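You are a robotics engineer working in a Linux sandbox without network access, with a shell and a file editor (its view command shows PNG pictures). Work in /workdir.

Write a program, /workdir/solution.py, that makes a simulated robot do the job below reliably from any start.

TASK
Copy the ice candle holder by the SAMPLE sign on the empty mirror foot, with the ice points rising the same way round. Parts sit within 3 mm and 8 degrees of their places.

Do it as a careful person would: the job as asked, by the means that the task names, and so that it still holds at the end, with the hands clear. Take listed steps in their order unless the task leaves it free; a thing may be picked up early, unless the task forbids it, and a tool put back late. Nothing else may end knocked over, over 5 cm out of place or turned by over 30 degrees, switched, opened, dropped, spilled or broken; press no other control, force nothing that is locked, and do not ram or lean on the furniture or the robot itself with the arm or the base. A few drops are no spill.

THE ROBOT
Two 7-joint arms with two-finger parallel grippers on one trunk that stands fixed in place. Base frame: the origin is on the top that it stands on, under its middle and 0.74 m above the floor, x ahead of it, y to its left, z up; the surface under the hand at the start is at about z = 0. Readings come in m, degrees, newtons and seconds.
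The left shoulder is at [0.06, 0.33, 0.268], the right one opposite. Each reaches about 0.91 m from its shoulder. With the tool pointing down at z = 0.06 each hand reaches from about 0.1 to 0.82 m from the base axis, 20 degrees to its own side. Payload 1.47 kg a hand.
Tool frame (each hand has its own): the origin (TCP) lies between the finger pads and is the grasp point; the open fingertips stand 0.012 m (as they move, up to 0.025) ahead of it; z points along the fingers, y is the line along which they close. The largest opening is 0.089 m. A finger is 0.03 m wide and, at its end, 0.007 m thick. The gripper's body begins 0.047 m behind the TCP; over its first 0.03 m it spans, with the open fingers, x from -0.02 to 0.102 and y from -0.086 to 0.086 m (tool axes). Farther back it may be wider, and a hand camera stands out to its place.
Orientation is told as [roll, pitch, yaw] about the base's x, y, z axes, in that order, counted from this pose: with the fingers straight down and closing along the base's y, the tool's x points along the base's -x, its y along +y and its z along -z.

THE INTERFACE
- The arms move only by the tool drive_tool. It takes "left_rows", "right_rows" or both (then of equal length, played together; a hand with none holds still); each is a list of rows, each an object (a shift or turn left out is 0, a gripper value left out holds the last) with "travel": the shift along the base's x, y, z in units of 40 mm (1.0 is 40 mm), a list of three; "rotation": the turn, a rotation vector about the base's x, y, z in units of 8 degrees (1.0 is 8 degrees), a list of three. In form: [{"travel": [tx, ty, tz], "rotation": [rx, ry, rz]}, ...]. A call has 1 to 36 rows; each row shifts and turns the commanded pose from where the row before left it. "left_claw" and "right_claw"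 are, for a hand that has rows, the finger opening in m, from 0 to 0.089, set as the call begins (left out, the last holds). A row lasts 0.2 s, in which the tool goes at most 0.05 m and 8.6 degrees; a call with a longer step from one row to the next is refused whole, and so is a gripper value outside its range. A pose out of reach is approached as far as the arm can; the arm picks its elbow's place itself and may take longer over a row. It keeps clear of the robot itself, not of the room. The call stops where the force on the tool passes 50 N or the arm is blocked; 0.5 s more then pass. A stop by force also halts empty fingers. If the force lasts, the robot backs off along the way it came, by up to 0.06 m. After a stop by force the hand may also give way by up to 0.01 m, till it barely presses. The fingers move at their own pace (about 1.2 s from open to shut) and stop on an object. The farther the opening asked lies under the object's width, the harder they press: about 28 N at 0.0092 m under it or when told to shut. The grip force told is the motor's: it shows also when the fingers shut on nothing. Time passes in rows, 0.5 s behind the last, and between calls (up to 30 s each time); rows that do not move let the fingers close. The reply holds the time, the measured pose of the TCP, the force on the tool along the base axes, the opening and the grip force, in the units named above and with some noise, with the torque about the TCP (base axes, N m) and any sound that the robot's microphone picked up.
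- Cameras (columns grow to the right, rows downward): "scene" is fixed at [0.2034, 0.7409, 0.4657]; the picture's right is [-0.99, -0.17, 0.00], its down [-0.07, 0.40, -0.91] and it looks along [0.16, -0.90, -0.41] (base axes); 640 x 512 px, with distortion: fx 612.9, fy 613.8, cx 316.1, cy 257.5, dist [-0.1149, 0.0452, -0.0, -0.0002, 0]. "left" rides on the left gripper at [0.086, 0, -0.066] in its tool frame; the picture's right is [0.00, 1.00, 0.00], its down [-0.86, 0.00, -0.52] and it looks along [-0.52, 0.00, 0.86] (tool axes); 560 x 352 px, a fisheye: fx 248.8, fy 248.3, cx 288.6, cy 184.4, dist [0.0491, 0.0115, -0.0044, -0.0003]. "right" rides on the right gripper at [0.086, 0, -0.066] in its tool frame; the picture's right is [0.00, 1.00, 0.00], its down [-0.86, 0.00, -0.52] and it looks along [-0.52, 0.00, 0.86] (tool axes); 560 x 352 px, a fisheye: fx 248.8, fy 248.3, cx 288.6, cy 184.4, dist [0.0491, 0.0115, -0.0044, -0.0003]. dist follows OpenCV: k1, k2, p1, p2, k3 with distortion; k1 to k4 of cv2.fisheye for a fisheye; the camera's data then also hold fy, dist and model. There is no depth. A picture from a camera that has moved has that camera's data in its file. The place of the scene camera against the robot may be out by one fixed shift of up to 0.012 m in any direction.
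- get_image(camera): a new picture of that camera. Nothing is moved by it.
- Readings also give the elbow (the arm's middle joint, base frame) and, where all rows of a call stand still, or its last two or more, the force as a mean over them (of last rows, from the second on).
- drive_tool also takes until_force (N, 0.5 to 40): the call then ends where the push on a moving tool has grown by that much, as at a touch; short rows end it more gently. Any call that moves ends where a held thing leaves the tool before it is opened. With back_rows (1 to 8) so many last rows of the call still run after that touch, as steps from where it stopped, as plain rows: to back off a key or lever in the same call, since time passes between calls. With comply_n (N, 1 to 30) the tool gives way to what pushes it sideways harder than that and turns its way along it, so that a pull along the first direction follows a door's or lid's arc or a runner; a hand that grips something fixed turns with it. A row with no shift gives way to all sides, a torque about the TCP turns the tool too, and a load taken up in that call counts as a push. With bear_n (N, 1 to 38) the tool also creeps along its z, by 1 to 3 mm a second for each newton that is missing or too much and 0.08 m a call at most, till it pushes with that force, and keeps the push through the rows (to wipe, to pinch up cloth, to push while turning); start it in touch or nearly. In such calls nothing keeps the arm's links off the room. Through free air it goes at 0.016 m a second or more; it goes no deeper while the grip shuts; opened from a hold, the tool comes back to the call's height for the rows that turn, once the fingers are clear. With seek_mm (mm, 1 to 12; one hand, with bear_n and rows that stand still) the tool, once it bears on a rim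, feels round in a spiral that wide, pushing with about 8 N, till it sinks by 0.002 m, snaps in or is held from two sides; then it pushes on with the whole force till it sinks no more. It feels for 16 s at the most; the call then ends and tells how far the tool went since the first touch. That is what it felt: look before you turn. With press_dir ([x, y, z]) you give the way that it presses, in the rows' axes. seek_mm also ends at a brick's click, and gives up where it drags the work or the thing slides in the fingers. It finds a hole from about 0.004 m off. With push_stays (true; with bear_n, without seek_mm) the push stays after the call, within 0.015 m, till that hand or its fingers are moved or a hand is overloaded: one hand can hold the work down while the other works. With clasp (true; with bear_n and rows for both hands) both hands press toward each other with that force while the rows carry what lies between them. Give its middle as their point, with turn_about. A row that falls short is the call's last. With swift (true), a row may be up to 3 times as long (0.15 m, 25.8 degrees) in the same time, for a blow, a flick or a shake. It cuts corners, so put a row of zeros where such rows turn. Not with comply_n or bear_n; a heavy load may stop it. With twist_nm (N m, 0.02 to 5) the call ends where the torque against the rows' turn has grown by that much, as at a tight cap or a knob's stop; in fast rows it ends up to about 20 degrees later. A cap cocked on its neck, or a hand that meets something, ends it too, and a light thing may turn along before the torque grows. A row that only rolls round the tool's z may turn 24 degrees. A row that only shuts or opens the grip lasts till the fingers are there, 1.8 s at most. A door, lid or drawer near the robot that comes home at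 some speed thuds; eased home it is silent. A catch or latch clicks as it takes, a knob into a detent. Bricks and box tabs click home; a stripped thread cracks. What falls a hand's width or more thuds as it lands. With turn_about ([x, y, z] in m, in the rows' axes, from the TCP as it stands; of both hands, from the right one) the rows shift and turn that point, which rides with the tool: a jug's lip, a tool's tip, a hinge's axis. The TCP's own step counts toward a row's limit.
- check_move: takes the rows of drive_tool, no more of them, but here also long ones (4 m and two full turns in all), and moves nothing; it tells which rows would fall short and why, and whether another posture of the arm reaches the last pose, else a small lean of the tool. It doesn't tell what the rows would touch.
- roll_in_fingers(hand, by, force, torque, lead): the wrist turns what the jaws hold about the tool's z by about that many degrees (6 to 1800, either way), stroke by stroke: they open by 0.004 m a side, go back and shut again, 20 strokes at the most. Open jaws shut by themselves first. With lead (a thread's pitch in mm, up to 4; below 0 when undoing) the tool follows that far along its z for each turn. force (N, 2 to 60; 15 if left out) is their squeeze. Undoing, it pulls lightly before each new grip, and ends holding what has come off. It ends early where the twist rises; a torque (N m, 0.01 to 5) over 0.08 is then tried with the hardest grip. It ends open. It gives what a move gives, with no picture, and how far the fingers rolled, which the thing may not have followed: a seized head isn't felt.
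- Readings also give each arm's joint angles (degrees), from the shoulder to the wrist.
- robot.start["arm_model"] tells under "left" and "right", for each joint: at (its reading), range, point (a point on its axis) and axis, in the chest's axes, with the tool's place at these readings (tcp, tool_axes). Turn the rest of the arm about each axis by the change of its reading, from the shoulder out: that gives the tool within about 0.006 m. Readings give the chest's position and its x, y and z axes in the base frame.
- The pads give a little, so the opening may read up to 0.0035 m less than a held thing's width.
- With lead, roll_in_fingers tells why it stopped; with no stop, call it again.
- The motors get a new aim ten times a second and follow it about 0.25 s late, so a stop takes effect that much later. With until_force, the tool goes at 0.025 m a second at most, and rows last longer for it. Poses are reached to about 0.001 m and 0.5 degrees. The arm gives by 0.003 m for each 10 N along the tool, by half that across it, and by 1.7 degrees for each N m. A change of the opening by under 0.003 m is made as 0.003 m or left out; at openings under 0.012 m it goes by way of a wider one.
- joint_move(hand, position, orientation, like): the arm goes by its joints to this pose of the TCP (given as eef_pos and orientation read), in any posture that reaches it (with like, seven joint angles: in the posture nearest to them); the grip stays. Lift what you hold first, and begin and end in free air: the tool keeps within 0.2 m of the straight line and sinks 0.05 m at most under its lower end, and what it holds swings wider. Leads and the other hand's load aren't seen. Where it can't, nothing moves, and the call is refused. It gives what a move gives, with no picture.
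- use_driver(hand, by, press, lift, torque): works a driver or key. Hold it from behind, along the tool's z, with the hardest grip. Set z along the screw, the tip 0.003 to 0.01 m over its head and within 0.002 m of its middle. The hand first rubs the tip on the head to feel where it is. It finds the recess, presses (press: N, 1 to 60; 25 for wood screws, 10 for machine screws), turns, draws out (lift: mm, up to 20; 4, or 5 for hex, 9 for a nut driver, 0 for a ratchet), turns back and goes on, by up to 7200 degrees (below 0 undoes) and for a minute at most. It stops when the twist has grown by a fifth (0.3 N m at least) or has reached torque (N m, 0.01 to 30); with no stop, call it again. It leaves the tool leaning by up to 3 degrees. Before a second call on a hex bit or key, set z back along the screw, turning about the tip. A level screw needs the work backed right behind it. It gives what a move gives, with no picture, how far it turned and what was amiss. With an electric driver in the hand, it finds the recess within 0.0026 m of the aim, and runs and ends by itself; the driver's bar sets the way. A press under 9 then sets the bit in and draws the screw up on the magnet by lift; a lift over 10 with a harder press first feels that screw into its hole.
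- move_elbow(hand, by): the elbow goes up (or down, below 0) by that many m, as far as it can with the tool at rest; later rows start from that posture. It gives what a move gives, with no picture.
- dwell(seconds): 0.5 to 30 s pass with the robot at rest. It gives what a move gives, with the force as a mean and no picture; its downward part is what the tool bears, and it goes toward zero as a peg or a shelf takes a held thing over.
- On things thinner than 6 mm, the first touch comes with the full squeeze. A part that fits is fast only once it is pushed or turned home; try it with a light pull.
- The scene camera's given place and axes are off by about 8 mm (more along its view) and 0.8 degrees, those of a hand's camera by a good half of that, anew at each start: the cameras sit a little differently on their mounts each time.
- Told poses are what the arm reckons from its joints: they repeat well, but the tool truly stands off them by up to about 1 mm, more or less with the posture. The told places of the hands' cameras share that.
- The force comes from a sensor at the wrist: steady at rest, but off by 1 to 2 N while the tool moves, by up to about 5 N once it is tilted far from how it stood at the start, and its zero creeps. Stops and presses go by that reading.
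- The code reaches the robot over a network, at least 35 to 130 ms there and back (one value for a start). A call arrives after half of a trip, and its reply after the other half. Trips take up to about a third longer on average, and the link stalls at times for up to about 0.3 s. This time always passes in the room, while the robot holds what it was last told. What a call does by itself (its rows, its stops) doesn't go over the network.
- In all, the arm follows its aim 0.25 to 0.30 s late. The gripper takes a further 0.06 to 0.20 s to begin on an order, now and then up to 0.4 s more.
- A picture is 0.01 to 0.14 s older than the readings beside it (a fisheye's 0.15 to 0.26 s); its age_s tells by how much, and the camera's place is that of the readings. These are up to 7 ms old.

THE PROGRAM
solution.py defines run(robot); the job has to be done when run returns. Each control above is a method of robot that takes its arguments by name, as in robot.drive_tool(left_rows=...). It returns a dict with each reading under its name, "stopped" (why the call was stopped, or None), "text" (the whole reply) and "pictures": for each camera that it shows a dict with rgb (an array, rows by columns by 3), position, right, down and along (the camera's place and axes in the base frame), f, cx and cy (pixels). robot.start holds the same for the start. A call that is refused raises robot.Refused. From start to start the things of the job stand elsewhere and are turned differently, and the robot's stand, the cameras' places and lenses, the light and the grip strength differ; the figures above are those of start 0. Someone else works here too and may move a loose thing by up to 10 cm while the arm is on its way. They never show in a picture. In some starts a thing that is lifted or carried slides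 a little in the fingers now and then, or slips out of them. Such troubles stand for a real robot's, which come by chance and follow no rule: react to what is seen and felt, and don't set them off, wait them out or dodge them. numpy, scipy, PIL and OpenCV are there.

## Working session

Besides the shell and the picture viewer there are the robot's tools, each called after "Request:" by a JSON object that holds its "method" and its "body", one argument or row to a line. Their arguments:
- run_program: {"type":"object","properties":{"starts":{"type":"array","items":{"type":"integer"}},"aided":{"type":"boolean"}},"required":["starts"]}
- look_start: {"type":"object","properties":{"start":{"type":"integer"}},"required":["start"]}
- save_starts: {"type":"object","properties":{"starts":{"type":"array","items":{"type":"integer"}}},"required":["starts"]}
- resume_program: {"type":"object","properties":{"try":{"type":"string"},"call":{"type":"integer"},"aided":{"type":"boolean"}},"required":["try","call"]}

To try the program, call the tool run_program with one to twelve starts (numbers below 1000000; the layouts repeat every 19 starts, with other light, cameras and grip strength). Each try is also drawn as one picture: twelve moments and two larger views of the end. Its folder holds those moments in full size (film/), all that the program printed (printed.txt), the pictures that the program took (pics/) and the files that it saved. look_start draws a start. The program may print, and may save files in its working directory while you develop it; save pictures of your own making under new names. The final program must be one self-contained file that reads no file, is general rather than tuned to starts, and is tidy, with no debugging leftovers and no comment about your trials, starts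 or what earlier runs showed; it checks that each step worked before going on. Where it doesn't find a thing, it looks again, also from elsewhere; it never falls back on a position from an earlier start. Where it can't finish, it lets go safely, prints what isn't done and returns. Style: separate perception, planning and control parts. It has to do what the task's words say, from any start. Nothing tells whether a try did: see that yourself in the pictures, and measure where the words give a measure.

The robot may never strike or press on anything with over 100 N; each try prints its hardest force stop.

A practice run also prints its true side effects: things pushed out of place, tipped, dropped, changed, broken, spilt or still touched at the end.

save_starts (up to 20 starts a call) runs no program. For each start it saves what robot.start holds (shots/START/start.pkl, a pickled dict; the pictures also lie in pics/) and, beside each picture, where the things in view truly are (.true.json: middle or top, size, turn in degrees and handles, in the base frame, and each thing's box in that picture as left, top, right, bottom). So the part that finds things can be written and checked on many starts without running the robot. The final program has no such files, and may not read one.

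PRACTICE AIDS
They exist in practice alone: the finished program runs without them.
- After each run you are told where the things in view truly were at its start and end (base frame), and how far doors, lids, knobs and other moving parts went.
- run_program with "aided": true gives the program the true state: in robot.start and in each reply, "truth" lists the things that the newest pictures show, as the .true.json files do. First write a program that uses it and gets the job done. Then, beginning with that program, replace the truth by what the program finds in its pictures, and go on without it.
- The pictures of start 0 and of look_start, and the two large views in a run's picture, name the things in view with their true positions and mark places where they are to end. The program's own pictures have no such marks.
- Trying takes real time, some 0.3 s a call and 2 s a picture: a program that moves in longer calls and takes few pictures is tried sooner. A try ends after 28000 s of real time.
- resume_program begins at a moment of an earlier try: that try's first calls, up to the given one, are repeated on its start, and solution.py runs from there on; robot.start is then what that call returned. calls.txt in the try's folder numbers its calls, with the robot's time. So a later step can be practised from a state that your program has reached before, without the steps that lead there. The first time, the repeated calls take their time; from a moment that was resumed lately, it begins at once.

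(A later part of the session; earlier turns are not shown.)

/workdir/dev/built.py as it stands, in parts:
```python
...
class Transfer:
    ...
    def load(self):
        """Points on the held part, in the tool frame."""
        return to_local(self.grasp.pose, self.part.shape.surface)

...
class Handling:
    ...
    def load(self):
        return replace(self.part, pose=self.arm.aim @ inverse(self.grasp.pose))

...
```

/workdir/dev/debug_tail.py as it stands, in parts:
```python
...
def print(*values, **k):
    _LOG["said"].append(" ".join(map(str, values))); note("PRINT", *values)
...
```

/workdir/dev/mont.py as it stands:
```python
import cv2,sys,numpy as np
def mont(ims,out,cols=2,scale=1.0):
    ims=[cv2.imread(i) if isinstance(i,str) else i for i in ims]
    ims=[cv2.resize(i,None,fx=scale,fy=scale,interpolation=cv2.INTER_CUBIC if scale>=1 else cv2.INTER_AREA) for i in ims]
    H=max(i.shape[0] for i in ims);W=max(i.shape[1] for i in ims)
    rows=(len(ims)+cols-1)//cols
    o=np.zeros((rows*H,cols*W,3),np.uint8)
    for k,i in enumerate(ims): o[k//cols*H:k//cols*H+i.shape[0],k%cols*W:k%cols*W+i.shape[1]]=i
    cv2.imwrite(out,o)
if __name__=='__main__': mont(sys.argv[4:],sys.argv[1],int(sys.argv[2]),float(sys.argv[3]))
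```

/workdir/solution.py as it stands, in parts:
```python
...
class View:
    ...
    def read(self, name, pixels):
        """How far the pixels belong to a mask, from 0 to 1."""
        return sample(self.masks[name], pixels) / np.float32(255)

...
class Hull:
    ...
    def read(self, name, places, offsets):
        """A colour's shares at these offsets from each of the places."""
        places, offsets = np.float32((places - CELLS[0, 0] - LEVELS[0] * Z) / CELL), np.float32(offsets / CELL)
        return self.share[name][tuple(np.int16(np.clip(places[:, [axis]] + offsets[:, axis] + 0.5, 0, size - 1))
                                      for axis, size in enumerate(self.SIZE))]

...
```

Request:
{"method": "run_program", "body": {
  "starts": [200,201,202,203,204,205,206,207,208,209]
}}

```text
start 200: the program ran to its end; ended at 432 s after 258 calls; force stops 0; side effects: none; picture: runs/041_start200/film.png
truly, at the start (base frame, m): empty mirror foot middle [0.363, 0.015, 0.02], turned -90.0 degrees; stemmed candle cup middle [0.445, -0.302, 0.031], turned 148.0 degrees; purple tea light middle [0.387, -0.215, 0.028], turned -15.0 degrees; clear ice point middle [0.184, 0.217, 0.021], turned 44.0 degrees; teal ice point middle [0.171, 0.268, 0.027], turned 48.0 degrees; clear ice point middle [0.225, -0.156, 0.041], turned -130.0 degrees; teal ice point middle [0.188, 0.113, 0.039], turned -62.0 degrees; clear ice point middle [0.298, -0.23, 0.057], turned -90.0 degrees; teal ice point middle [0.298, -0.11, 0.063], turned -90.0 degrees; finished ice candle holder middle [0.453, 0.18, 0.064], turned -90.0 degrees; sample sign middle [0.338, 0.21, 0.022], turned -90.0 degrees; goblet stand middle [0.413, -0.12, 0.018], turned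 -90.0 degrees; right ice rack middle [0.298, -0.17, 0.016], turned -90.0 degrees; left ice rack middle [0.263, 0.18, 0.016], turned -90.0 degrees; blue project board middle [0.373, 0.015, 0.004], turned -90.0 degrees
truly, at the end (base frame, m): empty mirror foot middle [0.363, 0.015, 0.02], turned -90.0 degrees; stemmed candle cup middle [0.364, 0.015, 0.05], turned 150.0 degrees; purple tea light middle [0.365, 0.015, 0.09], turned -20.0 degrees; clear ice point middle [0.321, 0.039, 0.04], turned 30.0 degrees; teal ice point middle [0.363, 0.063, 0.046], turned 90.0 degrees; clear ice point middle [0.405, 0.039, 0.052], turned -149.0 degrees; teal ice point middle [0.405, -0.008, 0.058], turned -90.0 degrees; clear ice point middle [0.364, -0.033, 0.064], turned -150.0 degrees; teal ice point middle [0.321, -0.009, 0.07], turned -92.0 degrees; red tape gun middle [0.162, 0.699, 0.029], turned 10.0 degrees; sample sign middle [0.338, 0.21, 0.022], turned -90.0 degrees; finished ice candle holder middle [0.453, 0.18, 0.064], turned -90.0 degrees
The candle holder is built.

start 201: the program ran to its end; ended at 436 s after 265 calls; force stops 0; side effects: none; picture: runs/041_start201/film.png
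truly, at the start (base frame, m): empty mirror foot middle [0.369, 0.003, 0.02], turned -91.0 degrees; stemmed candle cup middle [0.477, -0.257, 0.039], turned 82.0 degrees; purple tea light middle [0.382, -0.268, 0.028], turned 102.0 degrees; clear ice point middle [0.204, 0.179, 0.021], turned 27.0 degrees; teal ice point middle [0.177, 0.275, 0.027], turned 70.0 degrees; clear ice point middle [0.261, -0.161, 0.041], turned -157.0 degrees; teal ice point middle [0.165, 0.097, 0.039], turned -1.0 degrees; clear ice point middle [0.302, -0.242, 0.057], turned -91.0 degrees; teal ice point middle [0.303, -0.122, 0.063], turned -91.0 degrees; finished ice candle holder middle [0.461, 0.167, 0.064], turned -91.0 degrees; sample sign middle [0.346, 0.198, 0.022], turned -91.0 degrees; right ice rack middle [0.303, -0.182, 0.016], turned -91.0 degrees; goblet stand middle [0.418, -0.133, 0.018], turned -91.0 degrees; left ice rack middle [0.271, 0.169, 0.016], turned -91.0 degrees; blue project board middle [0.379, 0.003, 0.004], turned -91.0 degrees
truly, at the end (base frame, m): empty mirror foot middle [0.369, 0.003, 0.02], turned -90.0 degrees; stemmed candle cup middle [0.369, 0.003, 0.05], turned 84.0 degrees; purple tea light middle [0.369, 0.004, 0.09], turned 95.0 degrees; clear ice point middle [0.328, 0.027, 0.04], turned 29.0 degrees; teal ice point middle [0.37, 0.05, 0.046], turned 90.0 degrees; clear ice point middle [0.411, 0.026, 0.052], turned -150.0 degrees; teal ice point middle [0.411, -0.022, 0.058], turned 29.0 degrees; clear ice point middle [0.369, -0.045, 0.064], turned -90.0 degrees; teal ice point middle [0.328, -0.021, 0.07], turned -91.0 degrees; red tape gun middle [0.162, 0.699, 0.029], turned 10.0 degrees; sample sign middle [0.346, 0.198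, 0.022], turned -91.0 degrees
The candle holder is built.

start 202: the program ran to its end; ended at 701 s after 417 calls; force stops 0; side effects: none; picture: runs/041_start202/film.png
truly, at the start (base frame, m): empty mirror foot middle [0.37, -0.065, 0.02], turned -87.0 degrees; stemmed candle cup middle [0.482, -0.33, 0.039], turned 118.0 degrees; purple tea light middle [0.496, -0.211, 0.028], turned 78.0 degrees; clear ice point middle [0.171, 0.1, 0.01], turned 53.0 degrees; teal ice point middle [0.161, 0.178, 0.01], turned -53.0 degrees; clear ice point middle [0.185, -0.31, 0.01], turned 98.0 degrees; teal ice point middle [0.324, 0.029, 0.047], turned -75.0 degrees; clear ice point middle [0.318, -0.314, 0.057], turned -87.0 degrees; teal ice point middle [0.312, -0.194, 0.063], turned -87.0 degrees; finished ice candle holder middle [0.451, 0.104, 0.064], turned -87.0 degrees; sample sign middle [0.334, 0.128, 0.022], turned -87.0 degrees; left ice rack middle [0.261, 0.094, 0.016], turned -87.0 degrees; goblet stand middle [0.427, -0.197, 0.018], turned -87.0 degrees; blue project board middle [0.38, -0.065, 0.004], turned -87.0 degrees; right ice rack middle [0.315, -0.254, 0.016], turned -87.0 degrees
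truly, at the end (base frame, m): empty mirror foot middle [0.37, -0.065, 0.02], turned -87.0 degrees; stemmed candle cup middle [0.37, -0.065, 0.05], turned 121.0 degrees; purple tea light middle [0.371, -0.065, 0.09], turned 81.0 degrees; clear ice point middle [0.327, -0.044, 0.04], turned -87.0 degrees; teal ice point middle [0.367, -0.017, 0.046], turned -87.0 degrees; clear ice point middle [0.41, -0.039, 0.052], turned -27.0 degrees; teal ice point middle [0.413, -0.087, 0.058], turned -87.0 degrees; clear ice point middle [0.373, -0.113, 0.064], turned -88.0 degrees; teal ice point middle [0.329, -0.091, 0.07], turned -88.0 degrees; red tape gun middle [0.162, 0.599, 0.029], turned 10.0 degrees; right ice rack middle [0.315, -0.254, 0.016], turned -87.0 degrees; goblet stand middle [0.427, -0.197, 0.018], turned -87.0 degrees
The candle holder is built.

start 203: the program ran to its end; ended at 693 s after 397 calls; force stops 0; side effects: none; picture: runs/041_start203/film.png
truly, at the start (base frame, m): empty mirror foot middle [0.363, 0.015, 0.02], turned -90.0 degrees; stemmed candle cup middle [0.481, -0.158, 0.039], turned 121.0 degrees; purple tea light middle [0.392, -0.233, 0.028], turned 170.0 degrees; clear ice point middle [0.225, 0.137, 0.029], turned 162.0 degrees; teal ice point middle [0.177, 0.226, 0.027], turned -11.0 degrees; clear ice point middle [0.249, -0.157, 0.041], turned 141.0 degrees; teal ice point middle [0.215, 0.032, 0.047], turned -7.0 degrees; clear ice point middle [0.298, -0.23, 0.057], turned -90.0 degrees; teal ice point middle [0.298, -0.11, 0.063], turned -90.0 degrees; finished ice candle holder middle [0.453, 0.18, 0.064], turned -90.0 degrees; sample sign middle [0.338, 0.21, 0.022], turned -90.0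 degrees; left ice rack middle [0.263, 0.18, 0.016], turned -90.0 degrees; blue project board middle [0.373, 0.015, 0.004], turned -90.0 degrees; right ice rack middle [0.298, -0.17, 0.016], turned -90.0 degrees; goblet stand middle [0.413, -0.12, 0.018], turned -90.0 degrees
truly, at the end (base frame, m): empty mirror foot middle [0.363, 0.015, 0.02], turned -90.0 degrees; stemmed candle cup middle [0.363, 0.016, 0.05], turned 116.0 degrees; purple tea light middle [0.363, 0.015, 0.09], turned 163.0 degrees; clear ice point middle [0.321, 0.04, 0.04], turned -150.0 degrees; teal ice point middle [0.363, 0.063, 0.046], turned -30.0 degrees; clear ice point middle [0.405, 0.039, 0.052], turned 150.0 degrees; teal ice point middle [0.404, -0.009, 0.058], turned -30.0 degrees; clear ice point middle [0.363, -0.032, 0.064], turned -90.0 degrees; teal ice point middle [0.321, -0.009, 0.07], turned -90.0 degrees; red tape gun middle [0.162, 0.699, 0.029], turned 10.0 degrees; sample sign middle [0.338, 0.21, 0.022], turned -90.0 degrees; finished ice candle holder middle [0.453, 0.18, 0.064], turned -90.0 degrees
Setback: the 54 mm teal ice point slipped out of the fingers.
Setback: the tea light is no longer where it was.
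The candle holder is built.

start 204: the program ran to its end; ended at 596 s after 346 calls; force stops 0; side effects: none; picture: runs/041_start204/film.png
truly, at the start (base frame, m): empty mirror foot middle [0.359, -0.005, 0.02], turned -88.0 degrees; stemmed candle cup middle [0.371, -0.142, 0.039], turned 17.0 degrees; purple tea light middle [0.466, 0.002, 0.028], turned 13.0 degrees; clear ice point middle [0.21, 0.15, 0.029], turned 55.0 degrees; teal ice point middle [0.172, 0.225, 0.01], turned -179.0 degrees; clear ice point middle [0.3, -0.192, 0.045], turned -88.0 degrees; teal ice point middle [0.295, 0.094, 0.047], turned -78.0 degrees; clear ice point middle [0.302, -0.252, 0.057], turned -88.0 degrees; teal ice point middle [0.299, -0.132, 0.063], turned -88.0 degrees; finished ice candle holder middle [0.444, 0.163, 0.064], turned -88.0 degrees; goblet stand middle [0.414, -0.138, 0.018], turned -88.0 degrees; sample sign middle [0.328, 0.189, 0.022], turned -88.0 degrees; right ice rack middle [0.3, -0.192, 0.016], turned -88.0 degrees; left ice rack middle [0.254, 0.157, 0.016], turned -88.0 degrees; blue project board middle [0.369, -0.005, 0.004], turned -88.0 degrees
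truly, at the end (base frame, m): empty mirror foot middle [0.359, -0.005, 0.02], turned -88.0 degrees; stemmed candle cup middle [0.359, -0.004, 0.05], turned 27.0 degrees; purple tea light middle [0.36, -0.004, 0.09], turned 12.0 degrees; clear ice point middle [0.317, 0.018, 0.04], turned 32.0 degrees; teal ice point middle [0.358, 0.043, 0.046], turned 92.0 degrees; clear ice point middle [0.4, 0.02, 0.052], turned -88.0 degrees; teal ice point middle [0.401, -0.028, 0.058], turned -88.0 degrees; clear ice point middle [0.361, -0.053, 0.064], turned -148.0 degrees; teal ice point middle [0.319, -0.03, 0.07], turned -87.0 degrees; red tape gun middle [0.162, 0.699, 0.029], turned 10.0 degrees; sample sign middle [0.328, 0.189, 0.022], turned -88.0 degrees; right ice rack middle [0.3, -0.192, 0.016], turned -88.0 degrees
Setback: the tea light is no longer where it was.
The candle holder is built.

start 205: the program ran to its end; ended at 692 s after 388 calls; force stops 0; side effects: none; picture: runs/041_start205/film.png
truly, at the start (base frame, m): empty mirror foot middle [0.375, 0.002, 0.02], turned -88.0 degrees; stemmed candle cup middle [0.481, -0.203, 0.039], turned -139.0 degrees; purple tea light middle [0.405, -0.265, 0.028], turned -30.0 degrees; clear ice point middle [0.189, 0.154, 0.021], turned 81.0 degrees; teal ice point middle [0.193, 0.223, 0.027], turned 121.0 degrees; clear ice point middle [0.206, -0.165, 0.033], turned 41.0 degrees; teal ice point middle [0.174, 0.113, 0.01], turned -103.0 degrees; clear ice point middle [0.317, -0.245, 0.057], turned -88.0 degrees; teal ice point middle [0.314, -0.125, 0.063], turned -88.0 degrees; finished ice candle holder middle [0.46, 0.169, 0.064], turned -88.0 degrees; goblet stand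 middle [0.429, -0.132, 0.018], turned -88.0 degrees; right ice rack middle [0.315, -0.185, 0.016], turned -88.0 degrees; sample sign middle [0.344, 0.196, 0.022], turned -88.0 degrees; left ice rack middle [0.27, 0.164, 0.016], turned -88.0 degrees; blue project board middle [0.385, 0.002, 0.004], turned -88.0 degrees
truly, at the end (base frame, m): empty mirror foot middle [0.375, 0.002, 0.02], turned -88.0 degrees; stemmed candle cup middle [0.375, 0.002, 0.05], turned 88.0 degrees; purple tea light middle [0.376, 0.002, 0.09], turned -26.0 degrees; clear ice point middle [0.332, 0.024, 0.04], turned 91.0 degrees; teal ice point middle [0.373, 0.049, 0.046], turned 152.0 degrees; clear ice point middle [0.415, 0.027, 0.052], turned -28.0 degrees; teal ice point middle [0.417, -0.021, 0.058], turned -148.0 degrees; clear ice point middle [0.376, -0.046, 0.064], turned -88.0 degrees; teal ice point middle [0.334, -0.023, 0.07], turned -89.0 degrees; red tape gun middle [0.162, 0.699, 0.029], turned 10.0 degrees; sample sign middle [0.344, 0.196, 0.022], turned -88.0 degrees; right ice rack middle [0.315, -0.185, 0.016], turned -88.0 degrees
Setback: the candle cup is no longer where it was.
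Setback: the candle cup slipped out of the fingers.
The candle holder is built.

start 206: the program ran to its end; ended at 426 s after 252 calls; force stops 0; side effects: none; picture: runs/041_start206/film.png
truly, at the start (base frame, m): empty mirror foot middle [0.358, 0.03, 0.02], turned -91.0 degrees; stemmed candle cup middle [0.473, -0.221, 0.039], turned -128.0 degrees; purple tea light middle [0.353, -0.246, 0.028], turned -110.0 degrees; clear ice point middle [0.26, 0.196, 0.033], turned -91.0 degrees; teal ice point middle [0.308, 0.284, 0.035], turned -94.0 degrees; clear ice point middle [0.291, -0.155, 0.045], turned -91.0 degrees; teal ice point middle [0.229, 0.076, 0.047], turned -114.0 degrees; clear ice point middle [0.29, -0.215, 0.057], turned -91.0 degrees; teal ice point middle [0.291, -0.095, 0.063], turned -91.0 degrees; goblet stand middle [0.406, -0.106, 0.018], turned -91.0 degrees; right ice rack middle [0.291, -0.155, 0.016], turned -91.0 degrees; finished ice candle holder middle [0.45, 0.194, 0.064], turned -91.0 degrees; sample sign middle [0.335, 0.225, 0.022], turned -91.0 degrees; left ice rack middle [0.26, 0.196, 0.016], turned -91.0 degrees; blue project board middle [0.368, 0.029, 0.004], turned -91.0 degrees
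truly, at the end (base frame, m): empty mirror foot middle [0.358, 0.03, 0.02], turned -91.0 degrees; stemmed candle cup middle [0.358, 0.03, 0.05], turned -131.0 degrees; purple tea light middle [0.359, 0.03, 0.09], turned -116.0 degrees; clear ice point middle [0.317, 0.054, 0.04], turned -91.0 degrees; teal ice point middle [0.358, 0.078, 0.046], turned -91.0 degrees; clear ice point middle [0.399, 0.053, 0.052], turned -90.0 degrees; teal ice point middle [0.399, 0.005, 0.058], turned -91.0 degrees; clear ice point middle [0.357, -0.018, 0.064], turned -92.0 degrees; teal ice point middle [0.316, 0.006, 0.07], turned -91.0 degrees; red tape gun middle [0.162, 0.699, 0.029], turned 10.0 degrees; sample sign middle [0.335, 0.225, 0.022], turned -91.0 degrees; finished ice candle holder middle [0.45, 0.194, 0.064], turned -91.0 degrees
The candle holder is built.

start 207: the program ran to its end; ended at 425 s after 254 calls; force stops 0; side effects: none; picture: runs/041_start207/film.png
truly, at the start (base frame, m): empty mirror foot middle [0.354, 0.025, 0.02], turned -89.0 degrees; stemmed candle cup middle [0.501, -0.155, 0.039], turned -169.0 degrees; purple tea light middle [0.392, -0.295, 0.025], turned -76.0 degrees; clear ice point middle [0.215, 0.196, 0.029], turned 162.0 degrees; teal ice point middle [0.26, 0.325, 0.035], turned -137.0 degrees; clear ice point middle [0.234, -0.128, 0.041], turned 76.0 degrees; teal ice point middle [0.212, 0.132, 0.047], turned 37.0 degrees; clear ice point middle [0.292, -0.22, 0.057], turned -89.0 degrees; teal ice point middle [0.29, -0.1, 0.063], turned -89.0 degrees; finished ice candle holder middle [0.442, 0.191, 0.064], turned -89.0 degrees; goblet stand middle [0.405, -0.109, 0.018], turned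 -89.0 degrees; sample sign middle [0.327, 0.22, 0.022], turned -89.0 degrees; right ice rack middle [0.291, -0.16, 0.016], turned -89.0 degrees; blue project board middle [0.364, 0.026, 0.004], turned -89.0 degrees; left ice rack middle [0.252, 0.189, 0.016], turned -89.0 degrees
truly, at the end (base frame, m): empty mirror foot middle [0.354, 0.025, 0.02], turned -89.0 degrees; stemmed candle cup middle [0.354, 0.025, 0.05], turned -165.0 degrees; purple tea light middle [0.353, 0.026, 0.09], turned -69.0 degrees; clear ice point middle [0.312, 0.049, 0.04], turned 151.0 degrees; teal ice point middle [0.353, 0.073, 0.046], turned -149.0 degrees; clear ice point middle [0.395, 0.05, 0.052], turned 90.0 degrees; teal ice point middle [0.395, 0.002, 0.058], turned 31.0 degrees; clear ice point middle [0.355, -0.022, 0.064], turned -89.0 degrees; teal ice point middle [0.312, 0.001, 0.07], turned -90.0 degrees; red tape gun middle [0.162, 0.699, 0.029], turned 10.0 degrees; sample sign middle [0.327, 0.22, 0.022], turned -89.0 degrees; finished ice candle holder middle [0.442, 0.191, 0.064], turned -89.0 degrees
The candle holder is built.

start 208: the program ran to its end; ended at 474 s after 278 calls; force stops 0; side effects: none; picture: runs/041_start208/film.png
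truly, at the start (base frame, m): empty mirror foot middle [0.323, -0.018, 0.02], turned -88.0 degrees; stemmed candle cup middle [0.467, -0.263, 0.039], turned -71.0 degrees; purple tea light middle [0.461, -0.192, 0.028], turned 118.0 degrees; clear ice point middle [0.141, 0.176, 0.021], turned 136.0 degrees; teal ice point middle [0.139, 0.242, 0.027], turned -130.0 degrees; clear ice point middle [0.191, -0.234, 0.041], turned 37.0 degrees; teal ice point middle [0.174, 0.108, 0.047], turned 49.0 degrees; clear ice point middle [0.265, -0.265, 0.057], turned -88.0 degrees; teal ice point middle [0.262, -0.145, 0.063], turned -88.0 degrees; finished ice candle holder middle [0.408, 0.149, 0.064], turned -88.0 degrees; sample sign middle [0.292, 0.176, 0.022], turned -88.0 degrees; goblet stand middle [0.377, -0.152, 0.018], turned -88.0 degrees; blue project board middle [0.333, -0.018, 0.004], turned -88.0 degrees; left ice rack middle [0.218, 0.143, 0.016], turned -88.0 degrees; right ice rack middle [0.264, -0.205, 0.016], turned -88.0 degrees
truly, at the end (base frame, m): empty mirror foot middle [0.323, -0.018, 0.02], turned -88.0 degrees; stemmed candle cup middle [0.323, -0.018, 0.05], turned -72.0 degrees; purple tea light middle [0.323, -0.018, 0.09], turned 121.0 degrees; clear ice point middle [0.281, 0.005, 0.04], turned 151.0 degrees; teal ice point middle [0.321, 0.03, 0.046], turned -88.0 degrees; clear ice point middle [0.364, 0.007, 0.052], turned -28.0 degrees; teal ice point middle [0.365, -0.041, 0.058], turned 32.0 degrees; clear ice point middle [0.325, -0.066, 0.064], turned -149.0 degrees; teal ice point middle [0.282, -0.043, 0.07], turned -89.0 degrees; red tape gun middle [0.112, 0.649, 0.029], turned 10.0 degrees; right ice rack middle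 [0.263, -0.205, 0.016], turned -88.0 degrees
The candle holder is built.

start 209: the program ran to its end; ended at 642 s after 342 calls; force stops 0; side effects: none; picture: runs/041_start209/film.png
truly, at the start (base frame, m): empty mirror foot middle [0.352, 0.019, 0.02], turned -95.0 degrees; stemmed candle cup middle [0.468, -0.132, 0.039], turned -71.0 degrees; purple tea light middle [0.418, -0.246, 0.028], turned 95.0 degrees; clear ice point middle [0.267, 0.193, 0.033], turned -95.0 degrees; teal ice point middle [0.225, 0.236, 0.035], turned -48.0 degrees; clear ice point middle [0.23, -0.142, 0.041], turned 133.0 degrees; teal ice point middle [0.166, 0.127, 0.01], turned 82.0 degrees; clear ice point middle [0.265, -0.219, 0.057], turned -95.0 degrees; teal ice point middle [0.276, -0.099, 0.063], turned -95.0 degrees; finished ice candle holder middle [0.457, 0.175, 0.064], turned -95.0 degrees; sample sign middle [0.345, 0.216, 0.022], turned -95.0 degrees; goblet stand middle [0.39, -0.12, 0.018], turned -95.0 degrees; left ice rack middle [0.267, 0.193, 0.016], turned -95.0 degrees; right ice rack middle [0.271, -0.159, 0.016], turned -95.0 degrees; blue project board middle [0.362, 0.018, 0.004], turned -95.0 degrees
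truly, at the end (base frame, m): empty mirror foot middle [0.352, 0.019, 0.02], turned -95.0 degrees; stemmed candle cup middle [0.352, 0.019, 0.05], turned 10.0 degrees; purple tea light middle [0.353, 0.019, 0.09], turned 101.0 degrees; clear ice point middle [0.313, 0.047, 0.04], turned -95.0 degrees; teal ice point middle [0.356, 0.067, 0.046], turned -36.0 degrees; clear ice point middle [0.395, 0.039, 0.052], turned 145.0 degrees; teal ice point middle [0.391, -0.009, 0.058], turned 84.0 degrees; clear ice point middle [0.348, -0.029, 0.064], turned -156.0 degrees; teal ice point middle [0.309, -0.001, 0.07], turned -95.0 degrees; red tape gun middle [0.162, 0.699, 0.029], turned 10.0 degrees; sample sign middle [0.345, 0.216, 0.022], turned -95.0 degrees; finished ice candle holder middle [0.457, 0.175, 0.064], turned -95.0 degrees
Setback: the candle cup is no longer where it was.
The candle holder is built.
```

```bash
cd /workdir/dev; sort -n /tmp/mem2.txt | tail -1; python3 - <<'E'
import glob,json,cv2,numpy as np
from mont import mont
ims=[]
for s,which in ((203,2),(204,1),(205,1),(209,1)):
    fs=sorted(f for f in glob.glob(f'/workdir/runs/041_start{s}/pics/*.json') if '/000_' not in f)
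    P=np.array([json.load(open(f))['position'] for f in fs])
    want=np.array([.22,.12,.3])+np.array([.015,.02,-.012])*which
    i=[k for k in range(len(P)) if np.abs(np.abs(P[k])-want).max()<.008][0]
    ims+=[cv2.imread(fs[k][:-4]+'png') for k in (i-2,i-1)]
mont(ims,'/workdir/v/a.png',2,0.8)
E
```

```text
2042
```

View /workdir/v/a.png

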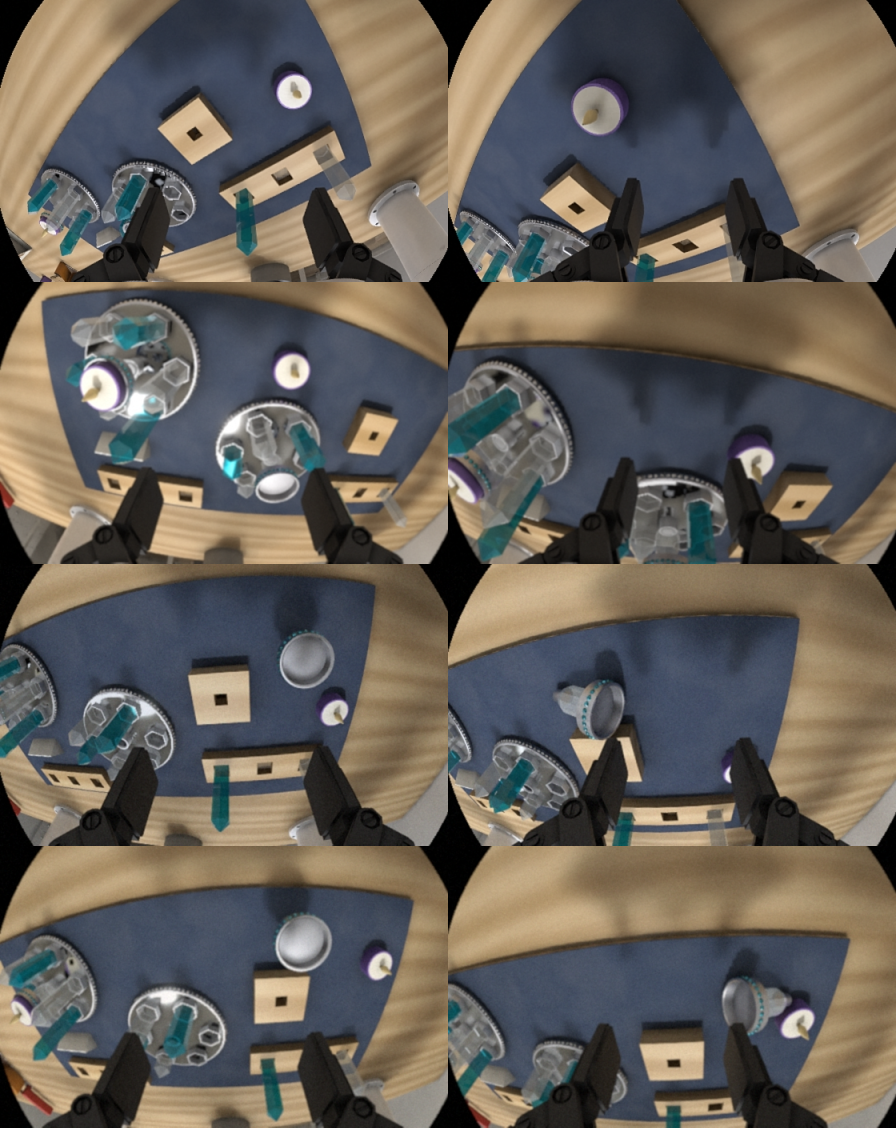

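```bash
cd /workdir && cmp solution.py backup/final_v2.py && echo same && wc -l solution.py && python3 -c "import ast;ast.parse(open('solution.py').read());print('parses')"; grep -n "open(\|np.load\|imread\|imwrite\|\.save(\|truth" solution.py | head; df -h /workdir | tail -1; free -m
```

```text
same
2199 solution.py
parses
/dev/vda        252G  6.0G   76G   8% /
               total        used        free      shared  buff/cache   available
Mem:            3984         374        3454          13         391        3610
Swap:              0           0           0
```

Request:
{"method": "run_program", "body": {
  "starts": [210,211,212,213,214,215,216,217,218],
  "aided": false
}}

```text
start 210: the program ran to its end; ended at 710 s after 402 calls; force stops 0; side effects: none; picture: runs/042_start210/film.png
truly, at the start (base frame, m): empty mirror foot middle [0.362, -0.04, 0.02], turned -91.0 degrees; stemmed candle cup middle [0.506, -0.217, 0.039], turned -167.0 degrees; purple tea light middle [0.361, -0.304, 0.028], turned -178.0 degrees; clear ice point middle [0.176, 0.2, 0.021], turned -152.0 degrees; teal ice point middle [0.297, 0.304, 0.01], turned -69.0 degrees; clear ice point middle [0.219, -0.204, 0.041], turned 56.0 degrees; teal ice point middle [0.163, 0.088, 0.039], turned 132.0 degrees; clear ice point middle [0.294, -0.285, 0.057], turned -91.0 degrees; teal ice point middle [0.295, -0.165, 0.063], turned -91.0 degrees; goblet stand middle [0.41, -0.176, 0.018], turned -91.0 degrees; right ice rack middle [0.295, -0.225, 0.016], turned -91.0 degrees; blue project board middle [0.372, -0.041, 0.004], turned -91.0 degrees; finished ice candle holder middle [0.454, 0.124, 0.064], turned -91.0 degrees; sample sign middle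 [0.339, 0.155, 0.022], turned -91.0 degrees; left ice rack middle [0.264, 0.126, 0.016], turned -91.0 degrees
truly, at the end (base frame, m): empty mirror foot middle [0.362, -0.04, 0.02], turned -91.0 degrees; stemmed candle cup middle [0.362, -0.04, 0.05], turned -166.0 degrees; purple tea light middle [0.362, -0.041, 0.09], turned 42.0 degrees; clear ice point middle [0.321, -0.016, 0.04], turned -151.0 degrees; teal ice point middle [0.362, 0.008, 0.046], turned -91.0 degrees; clear ice point middle [0.403, -0.017, 0.052], turned 150.0 degrees; teal ice point middle [0.403, -0.064, 0.058], turned 89.0 degrees; clear ice point middle [0.361, -0.088, 0.064], turned -91.0 degrees; teal ice point middle [0.32, -0.064, 0.07], turned -92.0 degrees; red tape gun middle [0.162, 0.649, 0.029], turned 10.0 degrees; right ice rack middle [0.294, -0.225, 0.016], turned -91.0 degrees; goblet stand middle [0.41, -0.176, 0.018], turned -91.0 degrees
Setback: the tea light slipped out of the fingers.
The candle holder is built.

start 211: the program ran to its end; ended at 641 s after 459 calls; force stops 0; side effects: none; picture: runs/042_start211/film.png
truly, at the start (base frame, m): empty mirror foot middle [0.325, -0.096, 0.02], turned -89.0 degrees; stemmed candle cup middle [0.442, -0.139, 0.039], turned -177.0 degrees; purple tea light middle [0.433, -0.307, 0.028], turned -104.0 degrees; clear ice point middle [0.145, 0.068, 0.01], turned 122.0 degrees; teal ice point middle [0.145, 0.103, 0.01], turned -82.0 degrees; clear ice point middle [0.154, -0.291, 0.033], turned -178.0 degrees; teal ice point middle [0.144, -0.017, 0.039], turned -180.0 degrees; clear ice point middle [0.264, -0.342, 0.057], turned -89.0 degrees; teal ice point middle [0.262,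 -0.222, 0.063], turned -89.0 degrees; finished ice candle holder middle [0.413, 0.07, 0.064], turned -89.0 degrees; blue project board middle [0.335, -0.096, 0.004], turned -89.0 degrees; sample sign middle [0.298, 0.099, 0.022], turned -89.0 degrees; goblet stand middle [0.377, -0.23, 0.018], turned -89.0 degrees; right ice rack middle [0.263, -0.282, 0.016], turned -89.0 degrees; left ice rack middle [0.223, 0.068, 0.016], turned -89.0 degrees
truly, at the end (base frame, m): empty mirror foot middle [0.325, -0.096, 0.02], turned -89.0 degrees; stemmed candle cup middle [0.326, -0.095, 0.05], turned -172.0 degrees; purple tea light middle [0.326, -0.095, 0.09], turned -109.0 degrees; clear ice point middle [0.283, -0.072, 0.04], turned -89.0 degrees; teal ice point middle [0.324, -0.047, 0.046], turned 31.0 degrees; clear ice point middle [0.366, -0.071, 0.052], turned 151.0 degrees; teal ice point middle [0.367, -0.119, 0.058], turned 151.0 degrees; clear ice point middle [0.326, -0.143, 0.064], turned -150.0 degrees; teal ice point middle [0.284, -0.12, 0.07], turned -89.0 degrees; right ice rack middle [0.263, -0.282, 0.016], turned -89.0 degrees; red tape gun middle [0.112, 0.599, 0.029], turned 10.0 degrees; goblet stand middle [0.377, -0.23, 0.018], turned -89.0 degrees
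The candle holder is built.

start 212: the program ran to its end; ended at 679 s after 401 calls; force stops 0; side effects: none; picture: runs/042_start212/film.png
truly, at the start (base frame, m): empty mirror foot middle [0.363, 0.015, 0.02], turned -90.0 degrees; stemmed candle cup middle [0.365, -0.214, 0.039], turned 98.0 degrees; purple tea light middle [0.482, -0.243, 0.028], turned -142.0 degrees; clear ice point middle [0.194, 0.119, 0.021], turned -3.0 degrees; teal ice point middle [0.196, 0.255, 0.027], turned 131.0 degrees; clear ice point middle [0.201, -0.136, 0.033], turned 173.0 degrees; teal ice point middle [0.264, 0.078, 0.047], turned -156.0 degrees; clear ice point middle [0.298, -0.23, 0.057], turned -90.0 degrees; teal ice point middle [0.298, -0.11, 0.063], turned -90.0 degrees; finished ice candle holder middle [0.453, 0.18, 0.064], turned -90.0 degrees; goblet stand middle [0.413, -0.12, 0.018], turned -90.0 degrees; right ice rack middle [0.298, -0.17, 0.016], turned -90.0 degrees; sample sign middle [0.338, 0.21, 0.022], turned -90.0 degrees; left ice rack middle [0.263, 0.18, 0.016], turned -90.0 degrees; blue project board middle [0.373, 0.015, 0.004], turned -90.0 degrees
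truly, at the end (base frame, m): empty mirror foot middle [0.363, 0.015, 0.02], turned -90.0 degrees; stemmed candle cup middle [0.363, 0.016, 0.05], turned 103.0 degrees; purple tea light middle [0.364, 0.016, 0.09], turned -131.0 degrees; clear ice point middle [0.322, 0.04, 0.04], turned 30.0 degrees; teal ice point middle [0.363, 0.063, 0.046], turned 150.0 degrees; clear ice point middle [0.404, 0.039, 0.052], turned 150.0 degrees; teal ice point middle [0.404, -0.008, 0.058], turned -150.0 degrees; clear ice point middle [0.363, -0.033, 0.064], turned 90.0 degrees; teal ice point middle [0.322, -0.008, 0.07], turned -91.0 degrees; red tape gun middle [0.162, 0.699, 0.029], turned 10.0 degrees; sample sign middle [0.338, 0.21, 0.022], turned -90.0 degrees; finished ice candle holder middle [0.453, 0.18, 0.064], turned -90.0 degrees
Setback: the 66 mm clear ice point slipped out of the fingers.
Setback: the 90 mm clear ice point slipped out of the fingers.
The candle holder is built.

start 213: the program ran to its end; ended at 427 s after 255 calls; force stops 0; side effects: none; picture: runs/042_start213/film.png
truly, at the start (base frame, m): empty mirror foot middle [0.363, 0.013, 0.02], turned -89.0 degrees; stemmed candle cup middle [0.406, -0.254, 0.039], turned 162.0 degrees; purple tea light middle [0.496, -0.242, 0.028], turned 53.0 degrees; clear ice point middle [0.304, 0.136, 0.029], turned -13.0 degrees; teal ice point middle [0.277, 0.314, 0.035], turned -116.0 degrees; clear ice point middle [0.224, -0.157, 0.041], turned 3.0 degrees; teal ice point middle [0.221, 0.114, 0.047], turned -19.0 degrees; clear ice point middle [0.301, -0.233, 0.057], turned -89.0 degrees; teal ice point middle [0.299, -0.113, 0.063], turned -89.0 degrees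; finished ice candle holder middle [0.451, 0.179, 0.064], turned -89.0 degrees; goblet stand middle [0.415, -0.122, 0.018], turned -89.0 degrees; sample sign middle [0.336, 0.208, 0.022], turned -89.0 degrees; right ice rack middle [0.3, -0.173, 0.016], turned -89.0 degrees; blue project board middle [0.373, 0.013, 0.004], turned -89.0 degrees; left ice rack middle [0.261, 0.177, 0.016], turned -89.0 degrees
truly, at the end (base frame, m): empty mirror foot middle [0.363, 0.013, 0.02], turned -89.0 degrees; stemmed candle cup middle [0.364, 0.013, 0.05], turned 164.0 degrees; purple tea light middle [0.364, 0.014, 0.09], turned 45.0 degrees; clear ice point middle [0.321, 0.036, 0.04], turned -29.0 degrees; teal ice point middle [0.362, 0.061, 0.046], turned -90.0 degrees; clear ice point middle [0.405, 0.037, 0.052], turned 30.0 degrees; teal ice point middle [0.405, -0.01, 0.058], turned -30.0 degrees; clear ice point middle [0.364, -0.035, 0.064], turned -91.0 degrees; teal ice point middle [0.322, -0.011, 0.07], turned -90.0 degrees; red tape gun middle [0.162, 0.699, 0.029], turned 10.0 degrees; sample sign middle [0.336, 0.208, 0.022], turned -89.0 degrees; finished ice candle holder middle [0.451, 0.179, 0.064], turned -89.0 degrees
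The candle holder is built.

start 214: the program ran to its end; ended at 470 s after 279 calls; force stops 0; side effects: none; picture: runs/042_start214/film.png
truly, at the start (base frame, m): empty mirror foot middle [0.405, -0.014, 0.02], turned 87.0 degrees; stemmed candle cup middle [0.464, -0.289, 0.039], turned -57.0 degrees; purple tea light middle [0.511, -0.13, 0.028], turned -126.0 degrees; clear ice point middle [0.177, 0.153, 0.01], turned 101.0 degrees; teal ice point middle [0.241, 0.284, 0.035], turned 135.0 degrees; clear ice point middle [0.227, -0.201, 0.041], turned 168.0 degrees; teal ice point middle [0.223, 0.075, 0.047], turned -49.0 degrees; clear ice point middle [0.315, -0.267, 0.057], turned -87.0 degrees; teal ice point middle [0.308, -0.147, 0.063], turned -87.0 degrees; goblet stand middle [0.424, -0.15, 0.018], turned -87.0 degrees; right ice rack middle [0.312, -0.207, 0.016], turned -87.0 degrees; blue project board middle [0.376, -0.018, 0.004], turned -87.0 degrees; finished ice candle holder middle [0.446, 0.151, 0.064], turned -87.0 degrees; sample sign middle [0.329, 0.175, 0.022], turned -87.0 degrees; left ice rack middle [0.256, 0.14, 0.016], turned -87.0 degrees
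truly, at the end (base frame, m): empty mirror foot middle [0.405, -0.014, 0.02], turned 87.0 degrees; stemmed candle cup middle [0.405, -0.014, 0.05], turned -59.0 degrees; purple tea light middle [0.406, -0.014, 0.09], turned -119.0 degrees; clear ice point middle [0.364, 0.012, 0.04], turned 147.0 degrees; teal ice point middle [0.407, 0.034, 0.046], turned 87.0 degrees; clear ice point middle [0.447, 0.008, 0.052], turned 87.0 degrees; teal ice point middle [0.445, -0.04, 0.058], turned -33.0 degrees; clear ice point middle [0.403, -0.062, 0.064], turned -94.0 degrees; teal ice point middle [0.362, -0.036, 0.07], turned -94.0 degrees; red tape gun middle [0.162, 0.649, 0.029], turned 10.0 degrees; right ice rack middle [0.312, -0.207, 0.016], turned -87.0 degrees
The candle holder is built.

start 215: the program ran to its end; ended at 425 s after 256 calls; force stops 0; side effects: none; picture: runs/042_start215/film.png
truly, at the start (base frame, m): empty mirror foot middle [0.324, -0.02, 0.02], turned -89.0 degrees; stemmed candle cup middle [0.337, -0.279, 0.039], turned 1.0 degrees; purple tea light middle [0.456, -0.289, 0.028], turned -78.0 degrees; clear ice point middle [0.142, 0.109, 0.021], turned -87.0 degrees; teal ice point middle [0.118, 0.218, 0.027], turned 97.0 degrees; clear ice point middle [0.214, -0.162, 0.041], turned 10.0 degrees; teal ice point middle [0.157, 0.016, 0.039], turned -102.0 degrees; clear ice point middle [0.261, -0.266, 0.057], turned -89.0 degrees; teal ice point middle [0.26, -0.146, 0.063], turned -89.0 degrees; finished ice candle holder middle [0.412, 0.146, 0.064], turned -89.0 degrees; goblet stand middle [0.375, -0.155, 0.018], turned -89.0 degrees; sample sign middle [0.297, 0.175, 0.022], turned -89.0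 degrees; blue project board middle [0.334, -0.02, 0.004], turned -89.0 degrees; right ice rack middle [0.261, -0.206, 0.016], turned -89.0 degrees; left ice rack middle [0.222, 0.144, 0.016], turned -89.0 degrees
truly, at the end (base frame, m): empty mirror foot middle [0.324, -0.02, 0.02], turned -89.0 degrees; stemmed candle cup middle [0.324, -0.02, 0.05], turned 8.0 degrees; purple tea light middle [0.324, -0.019, 0.09], turned -76.0 degrees; clear ice point middle [0.282, 0.004, 0.04], turned -90.0 degrees; teal ice point middle [0.323, 0.028, 0.046], turned 150.0 degrees; clear ice point middle [0.365, 0.004, 0.052], turned 31.0 degrees; teal ice point middle [0.365, -0.044, 0.058], turned -150.0 degrees; clear ice point middle [0.324, -0.068, 0.064], turned -150.0 degrees; teal ice point middle [0.282, -0.045, 0.07], turned -90.0 degrees; red tape gun middle [0.112, 0.649, 0.029], turned 10.0 degrees; right ice rack middle [0.261, -0.206, 0.016], turned -89.0 degrees
The candle holder is built.

start 216: the program ran to its end; ended at 419 s after 255 calls; force stops 0; side effects: none; picture: runs/042_start216/film.png
truly, at the start (base frame, m): empty mirror foot middle [0.364, 0.022, 0.02], turned -90.0 degrees; stemmed candle cup middle [0.388, -0.271, 0.039], turned -115.0 degrees; purple tea light middle [0.478, -0.269, 0.028], turned 20.0 degrees; clear ice point middle [0.181, 0.173, 0.021], turned 47.0 degrees; teal ice point middle [0.245, 0.297, 0.035], turned 103.0 degrees; clear ice point middle [0.233, -0.167, 0.041], turned 46.0 degrees; teal ice point middle [0.25, 0.079, 0.047], turned 103.0 degrees; clear ice point middle [0.299, -0.223, 0.057], turned -90.0 degrees; teal ice point middle [0.299, -0.103, 0.063], turned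 -90.0 degrees; finished ice candle holder middle [0.454, 0.187, 0.064], turned -90.0 degrees; sample sign middle [0.339, 0.217, 0.022], turned -90.0 degrees; goblet stand middle [0.414, -0.113, 0.018], turned -90.0 degrees; blue project board middle [0.374, 0.022, 0.004], turned -90.0 degrees; left ice rack middle [0.264, 0.187, 0.016], turned -90.0 degrees; right ice rack middle [0.299, -0.163, 0.016], turned -90.0 degrees
truly, at the end (base frame, m): empty mirror foot middle [0.364, 0.022, 0.02], turned -90.0 degrees; stemmed candle cup middle [0.364, 0.022, 0.05], turned -123.0 degrees; purple tea light middle [0.365, 0.022, 0.09], turned 25.0 degrees; clear ice point middle [0.322, 0.046, 0.04], turned 30.0 degrees; teal ice point middle [0.363, 0.07, 0.046], turned 90.0 degrees; clear ice point middle [0.405, 0.046, 0.052], turned 30.0 degrees; teal ice point middle [0.405, -0.002, 0.058], turned 90.0 degrees; clear ice point middle [0.364, -0.026, 0.064], turned -90.0 degrees; teal ice point middle [0.322, -0.002, 0.07], turned -91.0 degrees; red tape gun middle [0.162, 0.699, 0.029], turned 10.0 degrees; sample sign middle [0.339, 0.217, 0.022], turned -90.0 degrees; finished ice candle holder middle [0.454, 0.187, 0.064], turned -90.0 degrees
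The candle holder is built.

start 217: the program ran to its end; ended at 578 s after 365 calls; force stops 0; side effects: none; picture: runs/042_start217/film.png
truly, at the start (base frame, m): empty mirror foot middle [0.315, -0.056, 0.02], turned -91.0 degrees; stemmed candle cup middle [0.389, -0.353, 0.039], turned 31.0 degrees; purple tea light middle [0.453, -0.152, 0.028], turned -170.0 degrees; clear ice point middle [0.17, 0.072, 0.029], turned -107.0 degrees; teal ice point middle [0.157, 0.199, 0.027], turned -116.0 degrees; clear ice point middle [0.118, -0.223, 0.01], turned 88.0 degrees; teal ice point middle [0.124, 0.003, 0.039], turned 116.0 degrees; clear ice point middle [0.244, -0.299, 0.057], turned -91.0 degrees; teal ice point middle [0.247, -0.179, 0.063], turned -91.0 degrees; finished ice candle holder middle [0.409, 0.107, 0.064], turned -91.0 degrees; goblet stand middle [0.362, -0.192, 0.018], turned -91.0 degrees; sample sign middle [0.294, 0.14, 0.022], turned -91.0 degrees; right ice rack middle [0.245, -0.239, 0.016], turned -91.0 degrees; blue project board middle [0.325, -0.056, 0.004], turned -91.0 degrees; left ice rack middle [0.219, 0.112, 0.016], turned -91.0 degrees
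truly, at the end (base frame, m): empty mirror foot middle [0.315, -0.056, 0.02], turned -91.0 degrees; stemmed candle cup middle [0.315, -0.056, 0.05], turned 30.0 degrees; purple tea light middle [0.316, -0.055, 0.09], turned -166.0 degrees; clear ice point middle [0.273, -0.031, 0.04], turned -91.0 degrees; teal ice point middle [0.316, -0.007, 0.046], turned -91.0 degrees; clear ice point middle [0.356, -0.032, 0.052], turned 89.0 degrees; teal ice point middle [0.356, -0.08, 0.058], turned 88.0 degrees; clear ice point middle [0.314, -0.104, 0.064], turned -152.0 degrees; teal ice point middle [0.272, -0.079, 0.07], turned -32.0 degrees; red tape gun middle [0.112, 0.649, 0.029], turned 10.0 degrees; right ice rack middle [0.245, -0.239, 0.016], turned -91.0 degrees; goblet stand middle [0.362, -0.192, 0.018], turned -91.0 degrees
The candle holder is built.

start 218: the program ran to its end; ended at 456 s after 274 calls; force stops 0; side effects: none; picture: runs/042_start218/film.png
truly, at the start (base frame, m): empty mirror foot middle [0.37, -0.094, 0.02], turned -90.0 degrees; stemmed candle cup middle [0.409, -0.33, 0.039], turned 105.0 degrees; purple tea light middle [0.475, -0.135, 0.028], turned 94.0 degrees; clear ice point middle [0.195, 0.117, 0.021], turned 54.0 degrees; teal ice point middle [0.182, 0.145, 0.01], turned 99.0 degrees; clear ice point middle [0.254, -0.259, 0.041], turned 95.0 degrees; teal ice point middle [0.221, 0.047, 0.047], turned -12.0 degrees; clear ice point middle [0.306, -0.339, 0.057], turned -90.0 degrees; teal ice point middle [0.306, -0.219, 0.063], turned -90.0 degrees; finished ice candle holder middle [0.459, 0.072, 0.064], turned -90.0 degrees; sample sign middle [0.343, 0.101, 0.022], turned -90.0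 degrees; left ice rack middle [0.269, 0.071, 0.016], turned -90.0 degrees; goblet stand middle [0.421, -0.228, 0.018], turned -90.0 degrees; right ice rack middle [0.306, -0.279, 0.016], turned -90.0 degrees; blue project board middle [0.38, -0.093, 0.004], turned -90.0 degrees
truly, at the end (base frame, m): empty mirror foot middle [0.37, -0.094, 0.02], turned -90.0 degrees; stemmed candle cup middle [0.37, -0.094, 0.05], turned 99.0 degrees; purple tea light middle [0.37, -0.093, 0.09], turned 104.0 degrees; clear ice point middle [0.328, -0.07, 0.04], turned -29.0 degrees; teal ice point middle [0.369, -0.046, 0.046], turned 150.0 degrees; clear ice point middle [0.411, -0.069, 0.052], turned 90.0 degrees; teal ice point middle [0.411, -0.117, 0.058], turned -29.0 degrees; clear ice point middle [0.37, -0.141, 0.064], turned -90.0 degrees; teal ice point middle [0.328, -0.118, 0.07], turned -89.0 degrees; red tape gun middle [0.162, 0.599, 0.029], turned 10.0 degrees; right ice rack middle [0.306, -0.279, 0.016], turned -90.0 degrees; goblet stand middle [0.421, -0.228, 0.018], turned -90.0 degrees
The candle holder is built.
```

```bash
cd /workdir/runs; for s in 210 211 212 213 214 215 216 217 218; do echo "== $s"; cat 042_start$s/printed.txt | cut -c1-200 | head -30; done
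```

```text
== 210
Setback: the tea light slipped out of the fingers.
The candle holder is built.
== 211
The candle holder is built.
== 212
Setback: the 66 mm clear ice point slipped out of the fingers.
Setback: the 90 mm clear ice point slipped out of the fingers.
The candle holder is built.
== 213
The candle holder is built.
== 214
The candle holder is built.
== 215
The candle holder is built.
== 216
The candle holder is built.
== 217
The candle holder is built.
== 218
The candle holder is built.
```

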